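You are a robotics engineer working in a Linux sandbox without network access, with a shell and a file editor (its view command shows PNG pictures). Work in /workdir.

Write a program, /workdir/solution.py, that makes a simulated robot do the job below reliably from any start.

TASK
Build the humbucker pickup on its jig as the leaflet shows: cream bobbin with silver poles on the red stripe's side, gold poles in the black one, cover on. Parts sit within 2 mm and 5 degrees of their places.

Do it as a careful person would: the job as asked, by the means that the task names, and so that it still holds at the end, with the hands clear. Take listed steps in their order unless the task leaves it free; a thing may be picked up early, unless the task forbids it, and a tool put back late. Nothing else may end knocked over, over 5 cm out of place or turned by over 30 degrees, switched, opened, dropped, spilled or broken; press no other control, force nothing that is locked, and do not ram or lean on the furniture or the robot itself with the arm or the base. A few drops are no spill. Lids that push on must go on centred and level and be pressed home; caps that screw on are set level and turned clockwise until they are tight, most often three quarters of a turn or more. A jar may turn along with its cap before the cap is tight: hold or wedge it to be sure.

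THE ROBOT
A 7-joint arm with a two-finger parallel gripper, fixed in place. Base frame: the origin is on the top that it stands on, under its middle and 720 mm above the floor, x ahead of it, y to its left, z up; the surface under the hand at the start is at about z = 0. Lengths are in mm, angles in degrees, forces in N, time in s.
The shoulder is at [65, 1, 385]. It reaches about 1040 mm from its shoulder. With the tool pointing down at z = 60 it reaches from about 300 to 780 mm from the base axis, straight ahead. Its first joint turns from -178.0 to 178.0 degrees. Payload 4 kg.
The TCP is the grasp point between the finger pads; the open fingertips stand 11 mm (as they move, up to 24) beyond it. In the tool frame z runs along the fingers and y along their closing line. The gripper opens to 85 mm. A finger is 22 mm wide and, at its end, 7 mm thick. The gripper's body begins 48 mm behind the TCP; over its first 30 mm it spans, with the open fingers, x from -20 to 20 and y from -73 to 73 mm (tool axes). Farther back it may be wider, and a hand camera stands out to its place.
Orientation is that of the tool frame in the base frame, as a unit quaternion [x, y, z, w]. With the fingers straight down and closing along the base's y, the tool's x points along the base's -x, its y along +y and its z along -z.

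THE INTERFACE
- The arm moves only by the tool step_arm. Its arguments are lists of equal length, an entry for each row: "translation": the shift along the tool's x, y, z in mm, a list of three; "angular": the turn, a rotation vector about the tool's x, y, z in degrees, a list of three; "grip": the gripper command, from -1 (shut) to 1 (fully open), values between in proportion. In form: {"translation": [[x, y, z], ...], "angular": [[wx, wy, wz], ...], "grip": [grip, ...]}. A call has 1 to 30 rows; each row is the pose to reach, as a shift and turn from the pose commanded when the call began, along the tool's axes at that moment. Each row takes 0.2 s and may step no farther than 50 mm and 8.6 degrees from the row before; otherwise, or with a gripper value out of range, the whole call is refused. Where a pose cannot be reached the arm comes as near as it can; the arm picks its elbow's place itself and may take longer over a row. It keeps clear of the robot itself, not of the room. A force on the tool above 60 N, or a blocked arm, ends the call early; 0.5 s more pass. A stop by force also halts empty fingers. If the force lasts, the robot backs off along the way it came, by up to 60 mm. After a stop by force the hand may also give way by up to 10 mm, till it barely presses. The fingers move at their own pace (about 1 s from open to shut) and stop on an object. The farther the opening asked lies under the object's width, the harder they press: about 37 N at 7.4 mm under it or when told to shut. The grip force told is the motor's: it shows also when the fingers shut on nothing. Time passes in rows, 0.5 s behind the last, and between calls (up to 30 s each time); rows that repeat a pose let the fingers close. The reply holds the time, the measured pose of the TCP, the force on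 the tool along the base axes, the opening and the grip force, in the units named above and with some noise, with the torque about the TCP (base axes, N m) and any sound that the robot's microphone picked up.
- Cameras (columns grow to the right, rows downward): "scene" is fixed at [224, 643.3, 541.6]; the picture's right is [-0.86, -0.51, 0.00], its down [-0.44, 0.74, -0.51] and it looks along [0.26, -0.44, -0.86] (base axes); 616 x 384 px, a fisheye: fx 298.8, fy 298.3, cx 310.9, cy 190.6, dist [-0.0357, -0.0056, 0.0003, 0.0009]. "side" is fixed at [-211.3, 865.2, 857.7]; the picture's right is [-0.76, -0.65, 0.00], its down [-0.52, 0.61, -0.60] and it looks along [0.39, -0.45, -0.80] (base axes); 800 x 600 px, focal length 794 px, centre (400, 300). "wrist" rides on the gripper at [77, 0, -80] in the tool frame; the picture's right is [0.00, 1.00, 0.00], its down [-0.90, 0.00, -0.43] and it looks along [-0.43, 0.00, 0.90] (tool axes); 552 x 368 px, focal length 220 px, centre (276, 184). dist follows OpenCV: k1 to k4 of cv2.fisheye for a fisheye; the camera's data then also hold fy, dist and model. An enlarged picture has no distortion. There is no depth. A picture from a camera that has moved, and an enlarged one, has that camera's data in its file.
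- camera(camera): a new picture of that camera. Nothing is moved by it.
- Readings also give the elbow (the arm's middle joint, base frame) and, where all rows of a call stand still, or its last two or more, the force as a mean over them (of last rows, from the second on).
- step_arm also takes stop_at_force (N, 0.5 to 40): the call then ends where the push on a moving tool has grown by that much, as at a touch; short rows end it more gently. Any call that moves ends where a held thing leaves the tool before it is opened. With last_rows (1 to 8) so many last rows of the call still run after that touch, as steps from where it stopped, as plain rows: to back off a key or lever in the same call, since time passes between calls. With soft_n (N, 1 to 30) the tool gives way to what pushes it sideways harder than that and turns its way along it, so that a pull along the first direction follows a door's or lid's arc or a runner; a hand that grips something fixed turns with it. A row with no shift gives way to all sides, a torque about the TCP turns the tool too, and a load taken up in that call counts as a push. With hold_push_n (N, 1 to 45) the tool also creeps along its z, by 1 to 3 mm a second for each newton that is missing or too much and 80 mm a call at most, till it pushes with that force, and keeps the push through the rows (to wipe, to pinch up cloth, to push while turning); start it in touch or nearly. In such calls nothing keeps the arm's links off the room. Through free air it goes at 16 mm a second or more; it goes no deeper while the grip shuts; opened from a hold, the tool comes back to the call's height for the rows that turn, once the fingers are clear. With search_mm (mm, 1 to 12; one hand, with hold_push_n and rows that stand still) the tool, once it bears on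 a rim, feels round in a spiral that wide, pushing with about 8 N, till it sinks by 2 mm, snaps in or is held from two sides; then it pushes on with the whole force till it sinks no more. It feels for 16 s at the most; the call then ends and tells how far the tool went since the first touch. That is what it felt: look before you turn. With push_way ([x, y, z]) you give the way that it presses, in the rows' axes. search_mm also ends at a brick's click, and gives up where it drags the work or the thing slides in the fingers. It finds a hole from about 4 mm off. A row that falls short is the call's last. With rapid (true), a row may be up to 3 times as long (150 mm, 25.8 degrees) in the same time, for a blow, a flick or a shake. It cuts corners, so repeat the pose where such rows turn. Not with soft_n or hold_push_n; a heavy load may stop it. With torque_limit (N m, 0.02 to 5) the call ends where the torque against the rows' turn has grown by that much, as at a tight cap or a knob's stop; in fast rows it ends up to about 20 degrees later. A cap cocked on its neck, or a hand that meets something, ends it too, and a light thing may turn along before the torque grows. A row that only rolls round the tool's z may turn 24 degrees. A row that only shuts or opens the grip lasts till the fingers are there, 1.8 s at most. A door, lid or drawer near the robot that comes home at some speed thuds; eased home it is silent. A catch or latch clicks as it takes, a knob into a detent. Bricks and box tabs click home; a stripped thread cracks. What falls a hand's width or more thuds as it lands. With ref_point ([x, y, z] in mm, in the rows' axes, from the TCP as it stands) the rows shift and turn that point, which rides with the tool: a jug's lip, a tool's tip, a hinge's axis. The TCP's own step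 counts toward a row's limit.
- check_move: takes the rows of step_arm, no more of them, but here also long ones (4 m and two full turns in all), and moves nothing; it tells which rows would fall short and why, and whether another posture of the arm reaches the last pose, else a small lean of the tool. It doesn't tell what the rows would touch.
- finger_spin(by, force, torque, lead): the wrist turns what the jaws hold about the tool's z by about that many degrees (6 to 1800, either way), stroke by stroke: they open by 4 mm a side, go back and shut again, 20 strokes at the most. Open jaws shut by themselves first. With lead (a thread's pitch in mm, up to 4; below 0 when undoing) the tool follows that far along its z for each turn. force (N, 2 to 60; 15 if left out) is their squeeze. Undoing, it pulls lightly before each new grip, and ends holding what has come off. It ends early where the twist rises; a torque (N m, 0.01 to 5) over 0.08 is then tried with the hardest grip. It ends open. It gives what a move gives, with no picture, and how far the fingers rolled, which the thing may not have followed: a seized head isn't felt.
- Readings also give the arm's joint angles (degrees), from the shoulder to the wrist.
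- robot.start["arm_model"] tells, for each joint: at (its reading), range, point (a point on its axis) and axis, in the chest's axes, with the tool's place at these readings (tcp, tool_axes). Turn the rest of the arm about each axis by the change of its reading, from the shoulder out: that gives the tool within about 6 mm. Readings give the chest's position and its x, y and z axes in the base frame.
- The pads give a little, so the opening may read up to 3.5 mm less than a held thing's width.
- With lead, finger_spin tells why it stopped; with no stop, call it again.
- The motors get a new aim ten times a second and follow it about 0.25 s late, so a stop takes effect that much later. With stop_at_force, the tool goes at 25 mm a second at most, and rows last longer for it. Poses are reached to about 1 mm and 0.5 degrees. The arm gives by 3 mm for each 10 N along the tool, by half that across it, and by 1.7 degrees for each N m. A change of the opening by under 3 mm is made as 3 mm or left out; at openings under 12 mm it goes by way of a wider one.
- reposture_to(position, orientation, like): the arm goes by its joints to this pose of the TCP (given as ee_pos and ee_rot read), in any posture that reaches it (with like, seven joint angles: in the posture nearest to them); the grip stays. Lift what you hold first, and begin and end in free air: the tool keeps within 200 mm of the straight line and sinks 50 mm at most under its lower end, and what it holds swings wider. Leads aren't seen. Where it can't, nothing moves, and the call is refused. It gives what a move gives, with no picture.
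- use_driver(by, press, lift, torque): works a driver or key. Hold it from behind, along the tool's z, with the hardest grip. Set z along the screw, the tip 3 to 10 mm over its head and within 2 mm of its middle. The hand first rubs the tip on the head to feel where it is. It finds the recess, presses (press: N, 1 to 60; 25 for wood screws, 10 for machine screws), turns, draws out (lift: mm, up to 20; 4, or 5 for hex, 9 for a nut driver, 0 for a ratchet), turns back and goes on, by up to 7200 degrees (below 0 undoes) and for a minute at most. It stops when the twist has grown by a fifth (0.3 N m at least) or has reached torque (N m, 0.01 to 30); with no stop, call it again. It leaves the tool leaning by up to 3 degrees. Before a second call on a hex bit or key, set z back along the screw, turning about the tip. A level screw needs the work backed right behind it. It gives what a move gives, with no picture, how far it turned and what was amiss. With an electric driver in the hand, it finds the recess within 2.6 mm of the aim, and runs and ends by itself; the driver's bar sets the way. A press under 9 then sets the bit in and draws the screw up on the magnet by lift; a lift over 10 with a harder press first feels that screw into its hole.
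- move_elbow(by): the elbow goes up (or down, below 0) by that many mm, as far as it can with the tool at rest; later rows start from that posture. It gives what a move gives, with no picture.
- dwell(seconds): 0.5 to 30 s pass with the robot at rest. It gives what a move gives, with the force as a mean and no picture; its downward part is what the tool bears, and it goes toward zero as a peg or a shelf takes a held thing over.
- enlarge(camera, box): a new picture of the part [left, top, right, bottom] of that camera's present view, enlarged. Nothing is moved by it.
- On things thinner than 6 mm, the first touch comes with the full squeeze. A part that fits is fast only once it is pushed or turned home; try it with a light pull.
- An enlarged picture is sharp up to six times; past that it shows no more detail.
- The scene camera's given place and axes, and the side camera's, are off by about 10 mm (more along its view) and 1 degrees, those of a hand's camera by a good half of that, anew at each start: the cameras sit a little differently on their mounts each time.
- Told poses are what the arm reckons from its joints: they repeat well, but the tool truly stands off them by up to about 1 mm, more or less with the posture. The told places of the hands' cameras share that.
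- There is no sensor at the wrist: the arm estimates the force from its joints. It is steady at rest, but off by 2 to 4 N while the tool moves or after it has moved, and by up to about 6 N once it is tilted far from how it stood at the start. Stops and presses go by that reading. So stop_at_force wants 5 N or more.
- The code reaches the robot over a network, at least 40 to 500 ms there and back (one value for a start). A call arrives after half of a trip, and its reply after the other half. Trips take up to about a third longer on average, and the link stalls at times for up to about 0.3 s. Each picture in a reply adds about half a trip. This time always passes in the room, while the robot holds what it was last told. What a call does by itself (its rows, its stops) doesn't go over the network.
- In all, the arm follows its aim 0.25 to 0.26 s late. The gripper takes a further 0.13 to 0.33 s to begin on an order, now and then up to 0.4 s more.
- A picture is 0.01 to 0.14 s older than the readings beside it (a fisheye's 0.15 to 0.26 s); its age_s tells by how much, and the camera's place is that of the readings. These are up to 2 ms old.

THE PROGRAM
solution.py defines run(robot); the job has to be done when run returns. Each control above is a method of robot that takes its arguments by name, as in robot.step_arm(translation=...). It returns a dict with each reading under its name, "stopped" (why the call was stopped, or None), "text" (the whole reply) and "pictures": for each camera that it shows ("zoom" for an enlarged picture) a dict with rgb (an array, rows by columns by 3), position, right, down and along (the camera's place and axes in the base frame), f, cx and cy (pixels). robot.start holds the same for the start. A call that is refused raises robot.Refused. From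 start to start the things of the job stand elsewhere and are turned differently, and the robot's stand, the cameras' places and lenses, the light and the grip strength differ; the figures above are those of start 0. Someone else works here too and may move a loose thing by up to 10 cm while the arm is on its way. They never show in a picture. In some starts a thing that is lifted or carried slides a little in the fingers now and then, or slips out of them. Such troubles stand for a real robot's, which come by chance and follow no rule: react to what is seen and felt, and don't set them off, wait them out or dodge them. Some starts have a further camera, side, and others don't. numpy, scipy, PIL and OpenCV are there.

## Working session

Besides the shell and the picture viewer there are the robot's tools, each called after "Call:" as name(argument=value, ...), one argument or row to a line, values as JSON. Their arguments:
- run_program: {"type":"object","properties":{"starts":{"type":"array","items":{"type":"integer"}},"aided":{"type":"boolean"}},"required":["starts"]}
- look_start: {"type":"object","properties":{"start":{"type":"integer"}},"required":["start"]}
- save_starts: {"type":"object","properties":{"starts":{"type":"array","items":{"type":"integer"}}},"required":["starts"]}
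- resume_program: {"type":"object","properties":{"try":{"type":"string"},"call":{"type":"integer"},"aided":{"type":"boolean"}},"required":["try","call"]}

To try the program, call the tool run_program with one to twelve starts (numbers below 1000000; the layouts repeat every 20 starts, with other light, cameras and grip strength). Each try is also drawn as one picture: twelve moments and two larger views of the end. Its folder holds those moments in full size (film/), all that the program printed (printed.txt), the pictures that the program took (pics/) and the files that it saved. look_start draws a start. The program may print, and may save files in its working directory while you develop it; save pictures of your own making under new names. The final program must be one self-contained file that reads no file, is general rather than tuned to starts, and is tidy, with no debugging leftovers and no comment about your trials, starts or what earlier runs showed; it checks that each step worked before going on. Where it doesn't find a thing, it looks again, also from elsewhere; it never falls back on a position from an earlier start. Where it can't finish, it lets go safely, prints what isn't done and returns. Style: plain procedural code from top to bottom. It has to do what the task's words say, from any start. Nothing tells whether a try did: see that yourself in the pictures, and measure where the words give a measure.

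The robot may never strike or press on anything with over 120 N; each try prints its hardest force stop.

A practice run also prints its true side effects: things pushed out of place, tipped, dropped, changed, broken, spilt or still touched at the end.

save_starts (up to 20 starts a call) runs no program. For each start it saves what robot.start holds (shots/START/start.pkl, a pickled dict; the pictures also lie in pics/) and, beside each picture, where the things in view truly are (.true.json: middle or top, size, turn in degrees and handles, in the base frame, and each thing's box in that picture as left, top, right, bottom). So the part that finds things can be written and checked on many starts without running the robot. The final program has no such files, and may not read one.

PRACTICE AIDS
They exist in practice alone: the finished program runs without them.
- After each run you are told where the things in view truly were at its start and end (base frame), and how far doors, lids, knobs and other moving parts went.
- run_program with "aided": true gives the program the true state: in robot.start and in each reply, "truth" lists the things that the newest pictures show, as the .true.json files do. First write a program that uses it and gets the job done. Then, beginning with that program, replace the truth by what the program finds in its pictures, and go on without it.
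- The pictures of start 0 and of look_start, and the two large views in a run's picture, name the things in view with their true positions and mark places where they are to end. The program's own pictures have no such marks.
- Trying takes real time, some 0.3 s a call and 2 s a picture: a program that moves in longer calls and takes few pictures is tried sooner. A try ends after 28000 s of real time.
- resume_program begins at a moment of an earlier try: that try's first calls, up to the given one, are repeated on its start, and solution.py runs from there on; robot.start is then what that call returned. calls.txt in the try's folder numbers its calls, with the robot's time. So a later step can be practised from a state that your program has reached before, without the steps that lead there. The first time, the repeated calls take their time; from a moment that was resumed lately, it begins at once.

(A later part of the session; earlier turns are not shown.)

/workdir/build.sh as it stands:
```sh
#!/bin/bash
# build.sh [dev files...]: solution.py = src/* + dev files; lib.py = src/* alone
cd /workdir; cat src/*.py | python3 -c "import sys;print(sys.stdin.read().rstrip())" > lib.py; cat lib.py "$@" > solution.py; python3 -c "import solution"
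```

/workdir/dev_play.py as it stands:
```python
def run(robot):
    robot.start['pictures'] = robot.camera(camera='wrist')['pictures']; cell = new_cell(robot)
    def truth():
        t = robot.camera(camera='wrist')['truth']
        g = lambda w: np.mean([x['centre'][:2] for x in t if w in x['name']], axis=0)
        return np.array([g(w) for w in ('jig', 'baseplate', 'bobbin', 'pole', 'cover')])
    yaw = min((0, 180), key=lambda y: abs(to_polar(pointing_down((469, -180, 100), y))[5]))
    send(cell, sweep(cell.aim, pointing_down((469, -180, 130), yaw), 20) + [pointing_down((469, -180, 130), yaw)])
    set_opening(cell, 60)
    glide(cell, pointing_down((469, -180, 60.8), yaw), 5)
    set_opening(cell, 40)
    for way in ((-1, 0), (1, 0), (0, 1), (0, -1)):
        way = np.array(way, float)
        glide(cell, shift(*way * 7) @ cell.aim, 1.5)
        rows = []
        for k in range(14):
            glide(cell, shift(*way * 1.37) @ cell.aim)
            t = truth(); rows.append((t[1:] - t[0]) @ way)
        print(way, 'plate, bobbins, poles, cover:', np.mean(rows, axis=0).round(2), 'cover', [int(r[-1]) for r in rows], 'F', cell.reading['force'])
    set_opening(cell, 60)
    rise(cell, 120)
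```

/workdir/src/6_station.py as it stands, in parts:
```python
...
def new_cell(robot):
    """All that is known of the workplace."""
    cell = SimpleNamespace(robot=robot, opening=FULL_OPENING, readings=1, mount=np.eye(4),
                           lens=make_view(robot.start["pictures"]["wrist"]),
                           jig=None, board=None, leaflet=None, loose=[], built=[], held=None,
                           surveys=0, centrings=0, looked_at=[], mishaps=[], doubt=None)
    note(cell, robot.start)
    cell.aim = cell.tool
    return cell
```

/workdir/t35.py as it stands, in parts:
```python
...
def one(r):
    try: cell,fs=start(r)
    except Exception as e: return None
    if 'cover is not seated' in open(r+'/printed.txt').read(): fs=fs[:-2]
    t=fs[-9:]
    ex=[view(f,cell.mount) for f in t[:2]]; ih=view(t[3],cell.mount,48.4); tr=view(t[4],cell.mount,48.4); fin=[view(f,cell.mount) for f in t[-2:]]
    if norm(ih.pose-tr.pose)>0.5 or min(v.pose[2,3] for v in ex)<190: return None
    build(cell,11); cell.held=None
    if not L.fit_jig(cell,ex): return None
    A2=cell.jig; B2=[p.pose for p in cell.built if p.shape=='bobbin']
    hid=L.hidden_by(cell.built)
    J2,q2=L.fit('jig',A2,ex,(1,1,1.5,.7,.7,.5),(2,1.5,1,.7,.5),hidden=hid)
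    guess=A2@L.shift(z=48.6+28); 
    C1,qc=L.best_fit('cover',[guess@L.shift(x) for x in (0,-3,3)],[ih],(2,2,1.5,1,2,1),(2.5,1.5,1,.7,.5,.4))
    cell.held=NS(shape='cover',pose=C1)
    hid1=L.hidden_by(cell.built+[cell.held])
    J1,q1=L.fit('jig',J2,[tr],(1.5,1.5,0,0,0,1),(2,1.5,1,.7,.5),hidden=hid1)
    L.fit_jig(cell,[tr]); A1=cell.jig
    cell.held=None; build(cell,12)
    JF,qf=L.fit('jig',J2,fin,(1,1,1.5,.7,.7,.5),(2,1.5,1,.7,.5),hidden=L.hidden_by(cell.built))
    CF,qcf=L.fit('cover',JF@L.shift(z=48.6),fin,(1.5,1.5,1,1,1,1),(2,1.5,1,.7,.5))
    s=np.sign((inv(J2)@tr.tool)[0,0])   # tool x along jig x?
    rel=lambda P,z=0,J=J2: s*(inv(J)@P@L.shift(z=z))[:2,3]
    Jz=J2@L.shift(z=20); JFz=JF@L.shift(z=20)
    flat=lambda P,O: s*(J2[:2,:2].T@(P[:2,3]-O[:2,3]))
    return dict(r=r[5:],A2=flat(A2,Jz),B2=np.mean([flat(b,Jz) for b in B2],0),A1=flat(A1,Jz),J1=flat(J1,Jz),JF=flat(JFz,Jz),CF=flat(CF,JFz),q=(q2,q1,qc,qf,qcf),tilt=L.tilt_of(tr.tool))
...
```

```bash
cd /workdir && sed -i "s/g = lambda w: np.mean(\[x\['centre'\]\[:2\] for x in t if w in x\['name'\]\], axis=0)/g = lambda w: np.mean([x['centre'][:2] for x in t if w in x['name']] or [[np.nan] * 2], axis=0)/; s/np.mean(rows, axis=0).round(2)/np.nanmean(rows, axis=0).round(2)/; s/\[int(r\[-1\]) for r in rows\]/[float(r[-1]) for r in rows]/; s/'baseplate', 'bobbin', 'pole'/'baseplate', 'pole'/; s/plate, bobbins, poles/plate, poles/" dev_play.py && ./build.sh dev_play.py && tail -22 solution.py
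```

```text
def run(robot):
    robot.start['pictures'] = robot.camera(camera='wrist')['pictures']; cell = new_cell(robot)
    def truth():
        t = robot.camera(camera='wrist')['truth']
        g = lambda w: np.mean([x['centre'][:2] for x in t if w in x['name']] or [[np.nan] * 2], axis=0)
        return np.array([g(w) for w in ('jig', 'baseplate', 'pole', 'cover')])
    yaw = min((0, 180), key=lambda y: abs(to_polar(pointing_down((469, -180, 100), y))[5]))
    send(cell, sweep(cell.aim, pointing_down((469, -180, 130), yaw), 20) + [pointing_down((469, -180, 130), yaw)])
    set_opening(cell, 60)
    glide(cell, pointing_down((469, -180, 60.8), yaw), 5)
    set_opening(cell, 40)
    for way in ((-1, 0), (1, 0), (0, 1), (0, -1)):
        way = np.array(way, float)
        glide(cell, shift(*way * 7) @ cell.aim, 1.5)
        rows = []
        for k in range(14):
            glide(cell, shift(*way * 1.37) @ cell.aim)
            t = truth(); rows.append((t[1:] - t[0]) @ way)
        print(way, 'plate, poles, cover:', np.nanmean(rows, axis=0).round(2), 'cover', [float(r[-1]) for r in rows], 'F', cell.reading['force'])
    set_opening(cell, 60)
    rise(cell, 120)
```

Call:
resume_program(
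  try="055_start1406",
  call=526,
  aided=true,
)

```text
start 1406: the program ran to its end; ended at 955 s after 123 calls; force stops 0; side effects: none; picture: runs/059_start1406/film.png
truly, at the start (base frame, mm): brass baseplate middle [305.0, -130.0, 25.0], turned 180.0 degrees; wound cream bobbin middle [305.0, -195.0, 16.0], turned 180.0 degrees; wound black bobbin middle [308.0, -275.0, 16.0], turned -33.0 degrees; silver pole piece middle [699.0, -117.0, 23.0], turned 180.0 degrees; silver pole piece middle [704.0, -241.0, 19.0], turned 41.0 degrees; silver pole piece middle [524.0, -96.0, 19.0], turned 83.0 degrees; silver pole piece middle [576.0, -185.0, 19.0], turned -67.0 degrees; gold pole piece middle [725.0, -269.0, 19.0], turned -90.0 degrees; gold pole piece middle [640.0, -96.0, 19.0], turned 49.0 degrees; gold pole piece middle [405.0, -99.0, 19.0], turned -76.0 degrees; gold pole piece middle [556.0, -109.0, 19.0], turned -14.0 degrees; black pickup cover middle [616.0, -295.0, 16.0], turned -171.0 degrees; pickup jig middle [470.0, -180.0, 24.0], turned 180.0 degrees; pickup parts board middle [470.0, -190.0, 9.0], turned 180.0 degrees; pickup leaflet middle [470.0, -440.0, 133.0], turned 180.0 degrees
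truly, at the end (base frame, mm): brass baseplate middle [468.0, -175.0, 36.0], turned -180.0 degrees; wound cream bobbin middle [469.0, -164.0, 39.0], turned -180.0 degrees; wound black bobbin middle [469.0, -186.0, 39.0], turned 0.0 degrees; silver pole piece middle [440.0, -164.0, 42.0], turned 45.0 degrees; silver pole piece middle [497.0, -164.0, 42.0], turned 113.0 degrees; silver pole piece middle [459.0, -164.0, 42.0], turned 75.0 degrees; silver pole piece middle [478.0, -164.0, 42.0], turned -137.0 degrees; gold pole piece middle [459.0, -186.0, 42.0], turned -91.0 degrees; gold pole piece middle [440.0, -186.0, 42.0], turned 44.0 degrees; gold pole piece middle [497.0, -186.0, 42.0], turned 15.0 degrees; gold pole piece middle [478.0, -186.0, 42.0], turned -16.0 degrees; black pickup cover middle [468.0, -176.0, 41.0], turned -180.0 degrees; pickup jig middle [468.0, -174.0, 24.0], turned -180.0 degrees; pickup parts board middle [470.0, -190.0, 9.0], turned 180.0 degrees; pickup leaflet middle [470.0, -440.0, 133.0], turned 180.0 degrees
[-1.  0.] plate, poles, cover: [0.43 1.   1.79] cover [2.0, 2.0, 2.0, 2.0, 2.0, 1.0, 2.0, 2.0, 1.0, 2.0, 1.0, 2.0, 2.0, 2.0] F [5.0, 1.5, 0.6]
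[1. 0.] plate, poles, cover: [0.21 0.65 1.43] cover [1.0, 1.0, 2.0, 2.0, 2.0, 1.0, 1.0, 2.0, 1.0, 1.0, 1.0, 1.0, 2.0, 2.0] F [-4.4, 1.0, 1.6]
[0. 1.] plate, poles, cover: [0.29 0.71 1.57] cover [2.0, 1.0, 1.0, 1.0, 1.0, 2.0, 2.0, 2.0, 2.0, 1.0, 1.0, 2.0, 2.0, 2.0] F [0.0, -5.5, -0.1]
[ 0. -1.] plate, poles, cover: [0.43 0.81 1.71] cover [1.0, 2.0, 2.0, 2.0, 2.0, 2.0, 2.0, 2.0, 1.0, 2.0, 1.0, 1.0, 2.0, 2.0] F [-1.3, 7.7, 2.1]
```

```bash
cd /workdir && python - <<'E'
p='src/9_job.py'; s=open(p).read()
g=open('good_055.py').read()
open(p,'w').write(g[g.index(s[:200]):])
p='src/6_station.py'; s=open(p).read(); open(p,'w').write(s.replace('centrings=0, ',''))
E
./build.sh; cmp solution.py good_055.py && cmp solution.py runs/055_start1403/solution.py && echo identical
```

```text
identical
```

Call:
run_program(
  starts=[1501,1502,1504,1507,1508,1510,1514,1517,1519,1525,1529,1535],
)

```text
start 1501: the program ran to its end; ended at 585 s after 350 calls; force stops 0; side effects: none; picture: runs/060_start1501/film.png
truly, at the start (base frame, mm): brass baseplate middle [541.0, 371.0, 25.0], turned 45.0 degrees; wound cream bobbin middle [562.0, 467.0, 16.0], turned 133.0 degrees; wound black bobbin middle [443.0, 433.0, 16.0], turned 166.0 degrees; silver pole piece middle [337.0, 8.0, 10.0], turned -150.0 degrees; silver pole piece middle [314.0, 78.0, 10.0], turned 106.0 degrees; silver pole piece middle [434.0, 233.0, 19.0], turned -113.0 degrees; silver pole piece middle [541.0, 255.0, 10.0], turned -24.0 degrees; gold pole piece middle [160.0, 189.0, 19.0], turned 27.0 degrees; gold pole piece middle [300.0, 230.0, 19.0], turned -81.0 degrees; gold pole piece middle [322.0, 134.0, 23.0], turned 45.0 degrees; gold pole piece middle [421.0, 198.0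, 19.0], turned 179.0 degrees; black pickup cover middle [233.0, 279.0, 17.0], turned 65.0 degrees; pickup leaflet middle [171.0, 457.0, 133.0], turned 50.0 degrees; pickup jig middle [389.0, 290.0, 24.0], turned 45.0 degrees; pickup parts board middle [382.0, 297.0, 9.0], turned 45.0 degrees
truly, at the end (base frame, mm): brass baseplate middle [389.0, 290.0, 36.0], turned 45.0 degrees; wound cream bobbin middle [397.0, 282.0, 39.0], turned -135.0 degrees; wound black bobbin middle [382.0, 297.0, 39.0], turned -135.0 degrees; silver pole piece middle [391.0, 275.0, 42.0], turned -103.0 degrees; silver pole piece middle [418.0, 302.0, 42.0], turned -162.0 degrees; silver pole piece middle [377.0, 262.0, 42.0], turned -175.0 degrees; silver pole piece middle [404.0, 289.0, 42.0], turned 3.0 degrees; gold pole piece middle [389.0, 304.0, 42.0], turned 5.0 degrees; gold pole piece middle [362.0, 278.0, 42.0], turned -146.0 degrees; gold pole piece middle [375.0, 291.0, 42.0], turned 60.0 degrees; gold pole piece middle [402.0, 318.0, 42.0], turned -167.0 degrees; black pickup cover middle [389.0, 289.0, 41.0], turned 45.0 degrees; pickup jig middle [389.0, 290.0, 24.0], turned 45.0 degrees; pickup parts board middle [382.0, 297.0, 9.0], turned 45.0 degrees; pickup leaflet middle [171.0, 457.0, 133.0], turned 50.0 degrees; blue flannel middle [581.0, 693.0, 17.0], its own corners [[550.0, 621.0, 1.0], [652.0, 661.0, 2.0], [633.0, 778.0, 7.0], [472.0, 689.0, 3.0]], 30% lying open
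The pickup is built.

start 1502: the program ran to its end; ended at 568 s after 356 calls; force stops 0; side effects: none; picture: runs/060_start1502/film.png
truly, at the start (base frame, mm): brass baseplate middle [18.0, -272.0, 25.0], turned 135.0 degrees; wound cream bobbin middle [-28.0, -318.0, 16.0], turned 135.0 degrees; wound black bobbin middle [-126.0, -337.0, 16.0], turned 176.0 degrees; silver pole piece middle [353.0, -496.0, 10.0], turned -163.0 degrees; silver pole piece middle [162.0, -545.0, 19.0], turned 158.0 degrees; silver pole piece middle [250.0, -428.0, 10.0], turned 48.0 degrees; silver pole piece middle [136.0, -314.0, 10.0], turned 113.0 degrees; gold pole piece middle [187.0, -535.0, 19.0], turned -150.0 degrees; gold pole piece middle [308.0, -494.0, 10.0], turned -146.0 degrees; gold pole piece middle [255.0, -491.0, 23.0], turned 135.0 degrees; gold pole piece middle [209.0, -441.0, 19.0], turned -95.0 degrees; black pickup cover middle [218.0, -619.0, 17.0], turned -31.0 degrees; pickup jig middle [99.0, -424.0, 24.0], turned 135.0 degrees; pickup parts board middle [92.0, -431.0, 9.0], turned 135.0 degrees
truly, at the end (base frame, mm): brass baseplate middle [99.0, -424.0, 36.0], turned 135.0 degrees; wound cream bobbin middle [106.0, -416.0, 39.0], turned 135.0 degrees; wound black bobbin middle [91.0, -431.0, 39.0], turned -45.0 degrees; silver pole piece middle [99.0, -410.0, 42.0], turned 171.0 degrees; silver pole piece middle [126.0, -436.0, 42.0], turned -116.0 degrees; silver pole piece middle [113.0, -423.0, 42.0], turned 52.0 degrees; silver pole piece middle [86.0, -396.0, 42.0], turned 86.0 degrees; gold pole piece middle [84.0, -425.0, 42.0], turned -164.0 degrees; gold pole piece middle [98.0, -438.0, 42.0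], turned -64.0 degrees; gold pole piece middle [111.0, -451.0, 42.0], turned -136.0 degrees; gold pole piece middle [71.0, -411.0, 42.0], turned -86.0 degrees; black pickup cover middle [98.0, -424.0, 41.0], turned -45.0 degrees; pickup jig middle [99.0, -424.0, 24.0], turned 135.0 degrees; pickup parts board middle [92.0, -431.0, 9.0], turned 135.0 degrees; pickup leaflet middle [-54.0, -637.0, 133.0], turned 137.0 degrees
The pickup is built.

start 1504: the program ran to its end; ended at 594 s after 356 calls; force stops 0; side effects: none; picture: runs/060_start1504/film.png
truly, at the start (base frame, mm): brass baseplate middle [272.0, 159.0, 25.0], turned -135.0 degrees; wound cream bobbin middle [359.0, 122.0, 16.0], turned -77.0 degrees; wound black bobbin middle [339.0, 16.0, 16.0], turned -20.0 degrees; silver pole piece middle [501.0, 469.0, 10.0], turned 49.0 degrees; silver pole piece middle [546.0, 392.0, 23.0], turned -135.0 degrees; silver pole piece middle [394.0, 346.0, 10.0], turned 66.0 degrees; silver pole piece middle [445.0, 396.0, 10.0], turned -126.0 degrees; gold pole piece middle [653.0, 354.0, 19.0], turned 8.0 degrees; gold pole piece middle [666.0, 375.0, 10.0], turned 31.0 degrees; gold pole piece middle [301.0, 236.0, 19.0], turned -142.0 degrees; gold pole piece middle [350.0, 308.0, 10.0], turned -114.0 degrees; black pickup cover middle [561.0, 301.0, 17.0], turned -3.0 degrees; pickup jig middle [424.0, 240.0, 24.0], turned -135.0 degrees; pickup parts board middle [431.0, 233.0, 9.0], turned -135.0 degrees; pickup leaflet middle [632.0, 89.0, 133.0], turned -132.0 degrees
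truly, at the end (base frame, mm): brass baseplate middle [424.0, 240.0, 36.0], turned -135.0 degrees; wound cream bobbin middle [416.0, 248.0, 39.0], turned 45.0 degrees; wound black bobbin middle [431.0, 232.0, 39.0], turned 45.0 degrees; silver pole piece middle [409.0, 241.0, 42.0], turned 28.0 degrees; silver pole piece middle [423.0, 254.0, 42.0], turned -135.0 degrees; silver pole piece middle [396.0, 228.0, 42.0], turned 60.0 degrees; silver pole piece middle [436.0, 268.0, 42.0], turned -27.0 degrees; gold pole piece middle [438.0, 239.0, 42.0], turned -4.0 degrees; gold pole piece middle [424.0, 225.0, 42.0], turned 28.0 degrees; gold pole piece middle [411.0, 212.0, 42.0], turned -146.0 degrees; gold pole piece middle [452.0, 253.0, 42.0], turned -31.0 degrees; black pickup cover middle [424.0, 241.0, 41.0], turned 45.0 degrees; pickup jig middle [424.0, 240.0, 24.0], turned -135.0 degrees; pickup parts board middle [431.0, 233.0, 9.0], turned -135.0 degrees; pickup leaflet middle [632.0, 89.0, 133.0], turned -132.0 degrees
The pickup is built.

start 1507: the program ran to its end; ended at 608 s after 420 calls; force stops 0; side effects: none; picture: runs/060_start1507/film.png
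truly, at the start (base frame, mm): brass baseplate middle [180.0, 305.0, 25.0], turned -90.0 degrees; wound cream bobbin middle [303.0, 212.0, 16.0], turned 165.0 degrees; wound black bobbin middle [336.0, 517.0, 16.0], turned 84.0 degrees; silver pole piece middle [118.0, 692.0, 5.0], turned 89.0 degrees; silver pole piece middle [238.0, 685.0, 19.0], turned -122.0 degrees; silver pole piece middle [107.0, 396.0, 10.0], turned -4.0 degrees; silver pole piece middle [158.0, 565.0, 19.0], turned -117.0 degrees; gold pole piece middle [251.0, 604.0, 19.0], turned -165.0 degrees; gold pole piece middle [246.0, 577.0, 19.0], turned -67.0 degrees; gold pole piece middle [129.0, 597.0, 10.0], turned -118.0 degrees; gold pole piece middle [92.0, 331.0, 10.0], turned 33.0 degrees; black pickup cover middle [295.0, 645.0, 17.0], turned -90.0 degrees
truly, at the end (base frame, mm): brass baseplate middle [230.0, 470.0, 36.0], turned -90.0 degrees; wound cream bobbin middle [219.0, 470.0, 39.0], turned -90.0 degrees; wound black bobbin middle [241.0, 470.0, 39.0], turned 90.0 degrees; silver pole piece middle [219.0, 442.0, 42.0], turned -134.0 degrees; silver pole piece middle [220.0, 480.0, 42.0], turned -124.0 degrees; silver pole piece middle [220.0, 499.0, 42.0], turned 76.0 degrees; silver pole piece middle [219.0, 461.0, 42.0], turned -107.0 degrees; gold pole piece middle [241.0, 460.0, 42.0], turned -165.0 degrees; gold pole piece middle [241.0, 479.0, 42.0], turned -78.0 degrees; gold pole piece middle [241.0, 499.0, 42.0], turned -27.0 degrees; gold pole piece middle [241.0, 441.0, 42.0], turned 12.0 degrees; black pickup cover middle [231.0, 471.0, 41.0], turned -90.0 degrees; pickup jig middle [230.0, 470.0, 24.0], turned -90.0 degrees; pickup parts board middle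 [240.0, 470.0, 9.0], turned -90.0 degrees; pickup leaflet middle [507.0, 487.0, 133.0], turned -86.0 degrees; blue flannel middle [380.0, 49.0, 17.0], its own corners [[350.0, 122.0, 1.0], [306.0, 22.0, 2.0], [403.0, -47.0, 7.0], [454.0, 129.0, 3.0]], 30% lying open
The pickup is built.

start 1508: the program ran to its end; ended at 575 s after 363 calls; force stops 0; side effects: none; picture: runs/060_start1508/film.png
truly, at the start (base frame, mm): brass baseplate middle [308.0, 53.0, 25.0], turned -135.0 degrees; wound cream bobbin middle [354.0, 7.0, 16.0], turned -135.0 degrees; wound black bobbin middle [424.0, -67.0, 14.0], turned -104.0 degrees; silver pole piece middle [540.0, 383.0, 10.0], turned 155.0 degrees; silver pole piece middle [681.0, 265.0, 19.0], turned 81.0 degrees; silver pole piece middle [477.0, 302.0, 10.0], turned 29.0 degrees; silver pole piece middle [276.0, 112.0, 10.0], turned 116.0 degrees; gold pole piece middle [537.0, 189.0, 19.0], turned -58.0 degrees; gold pole piece middle [600.0, 262.0, 19.0], turned -21.0 degrees; gold pole piece middle [412.0, 202.0, 19.0], turned -52.0 degrees; gold pole piece middle [448.0, 268.0, 10.0], turned -160.0 degrees; black pickup cover middle [643.0, 192.0, 17.0], turned 138.0 degrees; pickup leaflet middle [655.0, -55.0, 133.0], turned -134.0 degrees; blue flannel middle [268.0, -269.0, 17.0], its own corners [[299.0, -197.0, 1.0], [197.0, -237.0, 2.0], [216.0, -354.0, 7.0], [377.0, -265.0, 3.0]], 30% lying open; pickup jig middle [460.0, 134.0, 24.0], turned -135.0 degrees; pickup parts board middle [467.0, 127.0, 9.0], turned -135.0 degrees
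truly, at the end (base frame, mm): brass baseplate middle [459.0, 134.0, 36.0], turned -135.0 degrees; wound cream bobbin middle [451.0, 142.0, 39.0], turned -135.0 degrees; wound black bobbin middle [467.0, 127.0, 39.0], turned -135.0 degrees; silver pole piece middle [472.0, 162.0, 42.0], turned -123.0 degrees; silver pole piece middle [458.0, 148.0, 42.0], turned 94.0 degrees; silver pole piece middle [431.0, 122.0, 42.0], turned 13.0 degrees; silver pole piece middle [445.0, 135.0, 42.0], turned 123.0 degrees; gold pole piece middle [447.0, 107.0, 42.0], turned -62.0 degrees; gold pole piece middle [460.0, 120.0, 42.0], turned -27.0 degrees; gold pole piece middle [487.0, 147.0, 42.0], turned 26.0 degrees; gold pole piece middle [473.0, 133.0, 42.0], turned 177.0 degrees; black pickup cover middle [459.0, 135.0, 41.0], turned -135.0 degrees; pickup jig middle [460.0, 134.0, 24.0], turned -135.0 degrees; pickup parts board middle [467.0, 127.0, 9.0], turned -135.0 degrees; pickup leaflet middle [655.0, -55.0, 133.0], turned -134.0 degrees
The pickup is built.

start 1510: the program ran to its end; ended at 608 s after 401 calls; force stops 0; side effects: none; picture: runs/060_start1510/film.png
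truly, at the start (base frame, mm): brass baseplate middle [255.0, -130.0, 25.0], turned -180.0 degrees; wound cream bobbin middle [255.0, -195.0, 16.0], turned -180.0 degrees; wound black bobbin middle [255.0, -255.0, 16.0], turned -180.0 degrees; silver pole piece middle [654.0, -30.0, 10.0], turned -16.0 degrees; silver pole piece middle [689.0, -266.0, 10.0], turned 177.0 degrees; silver pole piece middle [477.0, -79.0, 10.0], turned -98.0 degrees; silver pole piece middle [559.0, -93.0, 19.0], turned -112.0 degrees; gold pole piece middle [649.0, -159.0, 23.0], turned 180.0 degrees; gold pole piece middle [602.0, -202.0, 19.0], turned 168.0 degrees; gold pole piece middle [380.0, -80.0, 10.0], turned -151.0 degrees; gold pole piece middle [341.0, -54.0, 10.0], turned 93.0 degrees; black pickup cover middle [618.0, -285.0, 17.0], turned 36.0 degrees; pickup leaflet middle [381.0, -456.0, 133.0], turned -177.0 degrees; pickup jig middle [420.0, -180.0, 24.0], turned 180.0 degrees; pickup parts board middle [420.0, -190.0, 9.0], turned 180.0 degrees; blue flannel middle [-1.0, -330.0, 17.0], its own corners [[72.0, -300.0, 1.0], [-28.0, -256.0, 2.0], [-97.0, -353.0, 7.0], [79.0, -404.0, 3.0]], 30% lying open
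truly, at the end (base frame, mm): brass baseplate middle [420.0, -180.0, 36.0], turned 180.0 degrees; wound cream bobbin middle [420.0, -170.0, 39.0], turned 180.0 degrees; wound black bobbin middle [420.0, -191.0, 39.0], turned -180.0 degrees; silver pole piece middle [449.0, -169.0, 42.0], turned 105.0 degrees; silver pole piece middle [411.0, -170.0, 42.0], turned 172.0 degrees; silver pole piece middle [392.0, -170.0, 42.0], turned -103.0 degrees; silver pole piece middle [430.0, -170.0, 42.0], turned -137.0 degrees; gold pole piece middle [392.0, -192.0, 42.0], turned 165.0 degrees; gold pole piece middle [411.0, -191.0, 42.0], turned 161.0 degrees; gold pole piece middle [430.0, -191.0, 42.0], turned -164.0 degrees; gold pole piece middle [449.0, -191.0, 42.0], turned -171.0 degrees; black pickup cover middle [420.0, -181.0, 41.0], turned 0.0 degrees; pickup jig middle [420.0, -180.0, 24.0], turned 180.0 degrees; pickup parts board middle [420.0, -190.0, 9.0], turned 180.0 degrees; pickup leaflet middle [381.0, -456.0, 133.0], turned -177.0 degrees; blue flannel middle [-1.0, -330.0, 17.0], its own corners [[72.0, -300.0, 1.0], [-28.0, -256.0, 2.0], [-97.0, -353.0, 7.0], [79.0, -404.0, 3.0]], 30% lying open
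Trying again: a move was stopped: stopped in row 14: the held thing left the tool; the commanded pose is now the measured one.
The pickup is built.

start 1514: the program ran to its end; ended at 537 s after 374 calls; force stops 0; side effects: none; picture: runs/060_start1514/film.png
truly, at the start (base frame, mm): brass baseplate middle [124.0, -237.0, 25.0], turned 135.0 degrees; wound cream bobbin middle [-8.0, -275.0, 16.0], turned -154.0 degrees; wound black bobbin middle [97.0, -400.0, 16.0], turned -44.0 degrees; silver pole piece middle [445.0, -488.0, 10.0], turned 10.0 degrees; silver pole piece middle [320.0, -544.0, 19.0], turned -78.0 degrees; silver pole piece middle [314.0, -420.0, 19.0], turned 99.0 degrees; silver pole piece middle [346.0, -385.0, 10.0], turned -130.0 degrees; gold pole piece middle [397.0, -445.0, 10.0], turned -78.0 degrees; gold pole piece middle [327.0, -603.0, 19.0], turned 69.0 degrees; gold pole piece middle [199.0, -241.0, 10.0], turned -10.0 degrees; gold pole piece middle [173.0, -198.0, 10.0], turned -115.0 degrees; black pickup cover middle [250.0, -537.0, 17.0], turned 39.0 degrees
truly, at the end (base frame, mm): brass baseplate middle [205.0, -388.0, 36.0], turned 135.0 degrees; wound cream bobbin middle [213.0, -380.0, 39.0], turned -45.0 degrees; wound black bobbin middle [197.0, -396.0, 39.0], turned -45.0 degrees; silver pole piece middle [193.0, -359.0, 42.0], turned -57.0 degrees; silver pole piece middle [233.0, -400.0, 42.0], turned -17.0 degrees; silver pole piece middle [220.0, -387.0, 42.0], turned 92.0 degrees; silver pole piece middle [206.0, -374.0, 42.0], turned -152.0 degrees; gold pole piece middle [177.0, -376.0, 42.0], turned 7.0 degrees; gold pole piece middle [190.0, -389.0, 42.0], turned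 59.0 degrees; gold pole piece middle [217.0, -416.0, 42.0], turned 90.0 degrees; gold pole piece middle [204.0, -403.0, 42.0], turned -125.0 degrees; black pickup cover middle [205.0, -388.0, 41.0], turned 135.0 degrees; pickup jig middle [205.0, -389.0, 24.0], turned 135.0 degrees; pickup parts board middle [198.0, -396.0, 9.0], turned 135.0 degrees; pickup leaflet middle [-57.0, -490.0, 133.0], turned 134.0 degrees
Trying again: the cream bobbin is not in the fingers.
Trying again: the black bobbin is not in the fingers.
The pickup is built.

start 1517: the program ran to its end; ended at 511 s after 355 calls; force stops 0; side effects: none; picture: runs/060_start1517/film.png
truly, at the start (base frame, mm): brass baseplate middle [645.0, -120.0, 25.0], turned 0.0 degrees; wound cream bobbin middle [627.0, -54.0, 16.0], turned -176.0 degrees; wound black bobbin middle [530.0, 36.0, 16.0], turned 82.0 degrees; silver pole piece middle [241.0, -232.0, 10.0], turned 113.0 degrees; silver pole piece middle [295.0, -30.0, 19.0], turned 28.0 degrees; silver pole piece middle [541.0, -141.0, 19.0], turned 174.0 degrees; silver pole piece middle [368.0, -179.0, 10.0], turned 155.0 degrees; gold pole piece middle [307.0, -57.0, 19.0], turned 134.0 degrees; gold pole piece middle [287.0, -133.0, 23.0], turned 0.0 degrees; gold pole piece middle [323.0, -133.0, 23.0], turned 0.0 degrees; gold pole piece middle [468.0, -173.0, 10.0], turned 79.0 degrees; black pickup cover middle [402.0, 33.0, 17.0], turned 2.0 degrees; pickup leaflet middle [472.0, 203.0, 133.0], turned -3.0 degrees; pickup jig middle [480.0, -70.0, 24.0], turned 0.0 degrees; pickup parts board middle [480.0, -60.0, 9.0], turned 0.0 degrees
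truly, at the end (base frame, mm): brass baseplate middle [480.0, -70.0, 36.0], turned 0.0 degrees; wound cream bobbin middle [480.0, -81.0, 39.0], turned 180.0 degrees; wound black bobbin middle [479.0, -59.0, 39.0], turned 0.0 degrees; silver pole piece middle [470.0, -81.0, 42.0], turned 167.0 degrees; silver pole piece middle [508.0, -82.0, 42.0], turned 17.0 degrees; silver pole piece middle [451.0, -81.0, 42.0], turned -72.0 degrees; silver pole piece middle [489.0, -82.0, 42.0], turned 161.0 degrees; gold pole piece middle [451.0, -59.0, 42.0], turned 107.0 degrees; gold pole piece middle [489.0, -59.0, 42.0], turned 14.0 degrees; gold pole piece middle [470.0, -59.0, 42.0], turned 17.0 degrees; gold pole piece middle [508.0, -60.0, 42.0], turned 99.0 degrees; black pickup cover middle [480.0, -70.0, 41.0], turned 0.0 degrees; pickup jig middle [480.0, -70.0, 24.0], turned 0.0 degrees; pickup parts board middle [480.0, -60.0, 9.0], turned 0.0 degrees; pickup leaflet middle [472.0, 203.0, 133.0], turned -3.0 degrees; blue flannel middle [901.0, 80.0, 17.0], its own corners [[828.0, 50.0, 1.0], [928.0, 6.0, 2.0], [997.0, 103.0, 7.0], [821.0, 154.0, 3.0]], 30% lying open
The pickup is built.

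start 1519: the program ran to its end; ended at 727 s after 454 calls; force stops 0; side effects: none; picture: runs/060_start1519/film.png
truly, at the start (base frame, mm): brass baseplate middle [53.0, -237.0, 25.0], turned 135.0 degrees; wound cream bobbin middle [7.0, -283.0, 16.0], turned 135.0 degrees; wound black bobbin middle [-93.0, -322.0, 15.0], turned 163.0 degrees; silver pole piece middle [412.0, -440.0, 10.0], turned 151.0 degrees; silver pole piece middle [269.0, -531.0, 19.0], turned 111.0 degrees; silver pole piece middle [234.0, -336.0, 10.0], turned 8.0 degrees; silver pole piece middle [156.0, -267.0, 5.0], turned -41.0 degrees; gold pole piece middle [216.0, -540.0, 19.0], turned 70.0 degrees; gold pole piece middle [278.0, -607.0, 19.0], turned -94.0 degrees; gold pole piece middle [177.0, -238.0, 10.0], turned 96.0 degrees; gold pole piece middle [253.0, -366.0, 10.0], turned 93.0 degrees; black pickup cover middle [30.0, -439.0, 17.0], turned 160.0 degrees; pickup jig middle [134.0, -389.0, 24.0], turned 135.0 degrees; pickup parts board middle [127.0, -396.0, 9.0], turned 135.0 degrees
truly, at the end (base frame, mm): brass baseplate middle [134.0, -388.0, 36.0], turned 135.0 degrees; wound cream bobbin middle [142.0, -380.0, 39.0], turned 135.0 degrees; wound black bobbin middle [126.0, -396.0, 39.0], turned 135.0 degrees; silver pole piece middle [162.0, -400.0, 42.0], turned -150.0 degrees; silver pole piece middle [149.0, -387.0, 42.0], turned 125.0 degrees; silver pole piece middle [135.0, -373.0, 42.0], turned 3.0 degrees; silver pole piece middle [121.0, -360.0, 42.0], turned 179.0 degrees; gold pole piece middle [133.0, -403.0, 42.0], turned 63.0 degrees; gold pole piece middle [119.0, -389.0, 42.0], turned -89.0 degrees; gold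 pole piece middle [146.0, -416.0, 42.0], turned 175.0 degrees; gold pole piece middle [106.0, -376.0, 42.0], turned 82.0 degrees; black pickup cover middle [134.0, -388.0, 41.0], turned -45.0 degrees; pickup jig middle [134.0, -389.0, 24.0], turned 135.0 degrees; pickup parts board middle [127.0, -396.0, 9.0], turned 135.0 degrees; pickup leaflet middle [-76.0, -562.0, 133.0], turned 133.0 degrees
Trying again: the baseplate is not in the fingers.
Trying again: a move was stopped: stopped in row 5: the held thing left the tool; the commanded pose is now the measured one.
The pickup is built.

start 1525: the program ran to its end; ended at 787 s after 506 calls; force stops 0; side effects: none; picture: runs/060_start1525/film.png
truly, at the start (base frame, mm): brass baseplate middle [130.0, 305.0, 25.0], turned -90.0 degrees; wound cream bobbin middle [206.0, 245.0, 16.0], turned -98.0 degrees; wound black bobbin middle [303.0, 353.0, 11.0], turned -86.0 degrees; silver pole piece middle [22.0, 703.0, 10.0], turned -174.0 degrees; silver pole piece middle [241.0, 722.0, 19.0], turned -139.0 degrees; silver pole piece middle [186.0, 603.0, 19.0], turned -26.0 degrees; silver pole piece middle [114.0, 427.0, 19.0], turned -41.0 degrees; gold pole piece middle [199.0, 687.0, 19.0], turned 35.0 degrees; gold pole piece middle [64.0, 667.0, 5.0], turned 87.0 degrees; gold pole piece middle [65.0, 595.0, 5.0], turned 91.0 degrees; gold pole piece middle [94.0, 491.0, 19.0], turned 43.0 degrees; black pickup cover middle [271.0, 610.0, 17.0], turned -84.0 degrees; pickup jig middle [180.0, 470.0, 24.0], turned -90.0 degrees; pickup parts board middle [190.0, 470.0, 9.0], turned -90.0 degrees
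truly, at the end (base frame, mm): brass baseplate middle [180.0, 470.0, 36.0], turned -90.0 degrees; wound cream bobbin middle [169.0, 470.0, 39.0], turned -90.0 degrees; wound black bobbin middle [191.0, 470.0, 39.0], turned -90.0 degrees; silver pole piece middle [169.0, 441.0, 42.0], turned 163.0 degrees; silver pole piece middle [169.0, 460.0, 42.0], turned -133.0 degrees; silver pole piece middle [169.0, 498.0, 42.0], turned 93.0 degrees; silver pole piece middle [169.0, 479.0, 42.0], turned -48.0 degrees; gold pole piece middle [191.0, 498.0, 42.0], turned 133.0 degrees; gold pole piece middle [190.0, 441.0, 42.0], turned 47.0 degrees; gold pole piece middle [190.0, 460.0, 42.0], turned -105.0 degrees; gold pole piece middle [191.0, 479.0, 42.0], turned 122.0 degrees; black pickup cover middle [180.0, 470.0, 41.0], turned -90.0 degrees; pickup jig middle [180.0, 470.0, 24.0], turned -90.0 degrees; pickup parts board middle [190.0, 470.0, 9.0], turned -90.0 degrees; pickup leaflet middle [450.0, 491.0, 133.0], turned -92.0 degrees
Trying again: the black bobbin is not in the fingers.
Trying again: a move was stopped: stopped in row 5: the held thing left the tool; the commanded pose is now the measured one.
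The pickup is built.

start 1529: the program ran to its end; ended at 738 s after 389 calls; force stops 0; side effects: none; picture: runs/060_start1529/film.png
truly, at the start (base frame, mm): brass baseplate middle [180.0, 255.0, 25.0], turned -90.0 degrees; wound cream bobbin middle [249.0, 215.0, 16.0], turned 95.0 degrees; wound black bobbin middle [349.0, 197.0, 13.0], turned 103.0 degrees; silver pole piece middle [120.0, 638.0, 10.0], turned 119.0 degrees; silver pole piece middle [209.0, 613.0, 23.0], turned -90.0 degrees; silver pole piece middle [114.0, 265.0, 10.0], turned -151.0 degrees; silver pole piece middle [91.0, 349.0, 10.0], turned -127.0 degrees; gold pole piece middle [236.0, 611.0, 19.0], turned 140.0 degrees; gold pole piece middle [277.0, 559.0, 19.0], turned 75.0 degrees; gold pole piece middle [121.0, 341.0, 10.0], turned 45.0 degrees; gold pole piece middle [119.0, 304.0, 10.0], turned 173.0 degrees; black pickup cover middle [319.0, 644.0, 17.0], turned 33.0 degrees; pickup jig middle [230.0, 420.0, 24.0], turned -90.0 degrees; pickup parts board middle [240.0, 420.0, 9.0], turned -90.0 degrees; pickup leaflet middle [488.0, 368.0, 133.0], turned -91.0 degrees
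truly, at the end (base frame, mm): brass baseplate middle [230.0, 420.0, 36.0], turned -90.0 degrees; wound cream bobbin middle [219.0, 421.0, 39.0], turned 90.0 degrees; wound black bobbin middle [240.0, 421.0, 39.0], turned 90.0 degrees; silver pole piece middle [219.0, 411.0, 42.0], turned 118.0 degrees; silver pole piece middle [219.0, 392.0, 42.0], turned -89.0 degrees; silver pole piece middle [219.0, 449.0, 42.0], turned -93.0 degrees; silver pole piece middle [219.0, 430.0, 42.0], turned -131.0 degrees; gold pole piece middle [241.0, 392.0, 42.0], turned 133.0 degrees; gold pole piece middle [241.0, 411.0, 42.0], turned 75.0 degrees; gold pole piece middle [241.0, 430.0, 42.0], turned -29.0 degrees; gold pole piece middle [240.0, 449.0, 42.0], turned -108.0 degrees; black pickup cover middle [230.0, 421.0, 41.0], turned 90.0 degrees; pickup jig middle [230.0, 420.0, 24.0], turned -90.0 degrees; pickup parts board middle [240.0, 420.0, 9.0], turned -90.0 degrees; pickup leaflet middle [488.0, 368.0, 133.0], turned -91.0 degrees
The pickup is built.

start 1535: the program ran to its end; ended at 801 s after 457 calls; force stops 0; side effects: none; picture: runs/060_start1535/film.png
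truly, at the start (base frame, mm): brass baseplate middle [18.0, -272.0, 25.0], turned 135.0 degrees; wound cream bobbin middle [-127.0, -288.0, 16.0], turned 19.0 degrees; wound black bobbin middle [-76.0, -332.0, 16.0], turned -152.0 degrees; silver pole piece middle [340.0, -490.0, 10.0], turned -90.0 degrees; silver pole piece middle [312.0, -498.0, 9.0], turned -113.0 degrees; silver pole piece middle [122.0, -327.0, 19.0], turned 55.0 degrees; silver pole piece middle [20.0, -338.0, 19.0], turned -103.0 degrees; gold pole piece middle [276.0, -571.0, 23.0], turned 135.0 degrees; gold pole piece middle [244.0, -668.0, 5.0], turned 45.0 degrees; gold pole piece middle [150.0, -247.0, 10.0], turned -10.0 degrees; gold pole piece middle [131.0, -295.0, 10.0], turned 156.0 degrees; black pickup cover middle [76.0, -540.0, 17.0], turned -66.0 degrees; pickup jig middle [99.0, -424.0, 24.0], turned 135.0 degrees; pickup parts board middle [92.0, -431.0, 9.0], turned 135.0 degrees
truly, at the end (base frame, mm): brass baseplate middle [99.0, -424.0, 36.0], turned 135.0 degrees; wound cream bobbin middle [106.0, -416.0, 39.0], turned 135.0 degrees; wound black bobbin middle [91.0, -432.0, 39.0], turned -46.0 degrees; silver pole piece middle [99.0, -410.0, 42.0], turned -120.0 degrees; silver pole piece middle [86.0, -396.0, 42.0], turned -151.0 degrees; silver pole piece middle [126.0, -436.0, 42.0], turned 121.0 degrees; silver pole piece middle [113.0, -423.0, 42.0], turned -89.0 degrees; gold pole piece middle [111.0, -452.0, 42.0], turned -135.0 degrees; gold pole piece middle [71.0, -411.0, 42.0], turned 148.0 degrees; gold pole piece middle [97.0, -439.0, 42.0], turned -33.0 degrees; gold pole piece middle [84.0, -425.0, 42.0], turned 150.0 degrees; black pickup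 cover middle [99.0, -424.0, 41.0], turned -45.0 degrees; pickup jig middle [99.0, -424.0, 24.0], turned 135.0 degrees; pickup parts board middle [92.0, -431.0, 9.0], turned 135.0 degrees; pickup leaflet middle [-100.0, -602.0, 133.0], turned 139.0 degrees
Trying again: the gold pole is not where it was seen.
The pickup is built.
```

```bash
cd /workdir && python t20.py 060; cmp solution.py good_055.py && cmp solution.py runs/060_start1535/solution.py && echo identical; grep -H Trying runs/055*/printed.txt runs/060*/printed.txt | sed 's#runs/##; s#/printed.txt##' | cut -c1-130
```

```text
060_start1501 q0.95 0.78 cover [-0.6  0.2] 0.7 yaw -0.1 poles mean [-0.0 -0.3] [ 0.2 -0.1] worst 0.4
060_start1502 q0.95 0.77 cover [0.9 0.4] 0.9 yaw 0.1 poles mean [ 0.7 -0.0] [0.6 0.0] worst 0.8
060_start1504 q0.94 0.73 cover [-0.4 -0.1] 0.4 yaw -0.1 poles mean [-0.0  0.0] [0.1 0.2] worst 0.3
060_start1507 q0.97 0.76 cover [-0.5  0.4] 0.6 yaw -0.2 poles mean [-0.2  0.3] [ 0.3 -0.0] worst 0.6
060_start1508 q0.88 0.82 cover [ 1.5 -0.4] 1.5 yaw 0.1 poles mean [1.3 0.2] [ 1.4 -0.3] worst 1.8
060_start1510 q0.92 0.74 cover [-0.1  0.5] 0.5 yaw 0.2 poles mean [-0.4  0.2] [-0.7  0.0] worst 0.9
060_start1514 q0.96 0.81 cover [ 0.8 -0.3] 0.9 yaw -0.3 poles mean [ 0.4 -0.4] [0.5 0.0] worst 1.0
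060_start1517 q0.94 0.74 cover [-0.5 -0.5] 0.7 yaw 0.2 poles mean [-0.9 -0.4] [-1.0 -0.2] worst 1.3
060_start1519 q0.93 0.80 cover [ 1.7 -0.3] 1.7 yaw 0.1 poles mean [ 1.4 -0.2] [1.3 0.1] worst 1.6
060_start1525 q0.94 0.76 cover [ 0.1 -0.2] 0.2 yaw -0.2 poles mean [0.8 0.2] [ 0.9 -0.2] worst 1.1
060_start1529 q0.93 0.72 cover [-1.2  0.9] 1.5 yaw 0.3 poles mean [-0.7  0.2] [-0.8  0.2] worst 1.0
060_start1535 q0.93 0.80 cover [ 0.5 -0.0] 0.5 yaw -0.2 poles mean [0.8 0.3] [0.5 0.2] worst 1.0
identical
055_start1406:Trying again: the black bobbin is not in the fingers.
055_start1406:Trying again: the silver pole is not where it was seen.
055_start1406:Trying again: a move was stopped: stopped in row 20: the held thing left the tool; the commanded pose is now the mea
055_start1406:Trying again: the fingers met something on their way to the silver pole.
055_start1413:Trying again: the black bobbin is not where it was seen.
055_start1420:Trying again: the silver pole does not sit well in the fingers.
060_start1510:Trying again: a move was stopped: stopped in row 14: the held thing left the tool; the commanded pose is now the mea
060_start1514:Trying again: the cream bobbin is not in the fingers.
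060_start1514:Trying again: the black bobbin is not in the fingers.
060_start1519:Trying again: the baseplate is not in the fingers.
060_start1519:Trying again: a move was stopped: stopped in row 5: the held thing left the tool; the commanded pose is now the meas
060_start1525:Trying again: the black bobbin is not in the fingers.
060_start1525:Trying again: a move was stopped: stopped in row 5: the held thing left the tool; the commanded pose is now the meas
060_start1535:Trying again: the gold pole is not where it was seen.
```

View /workdir/runs/060_start1519/film.png

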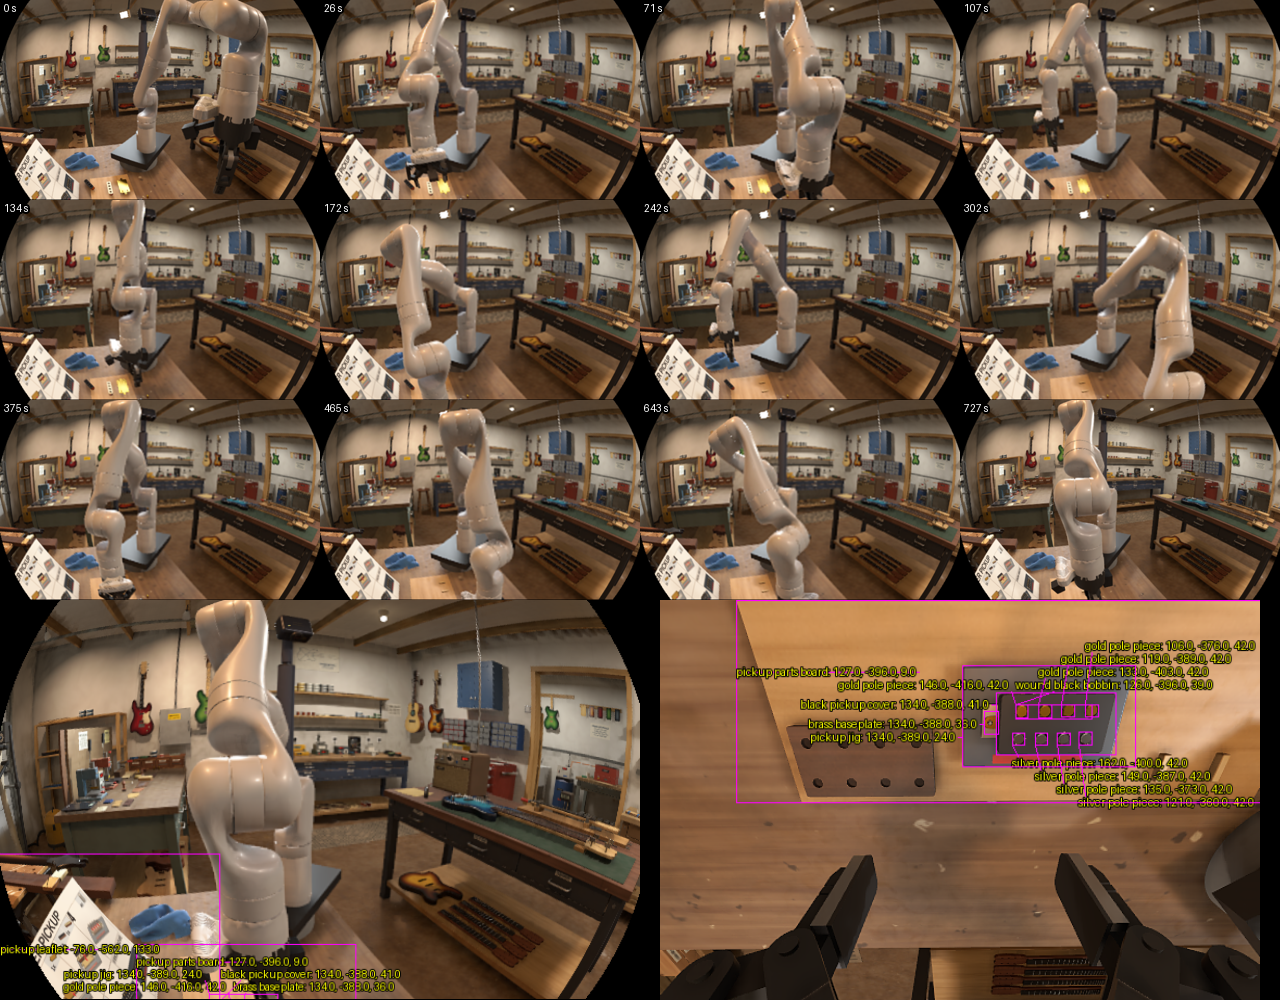

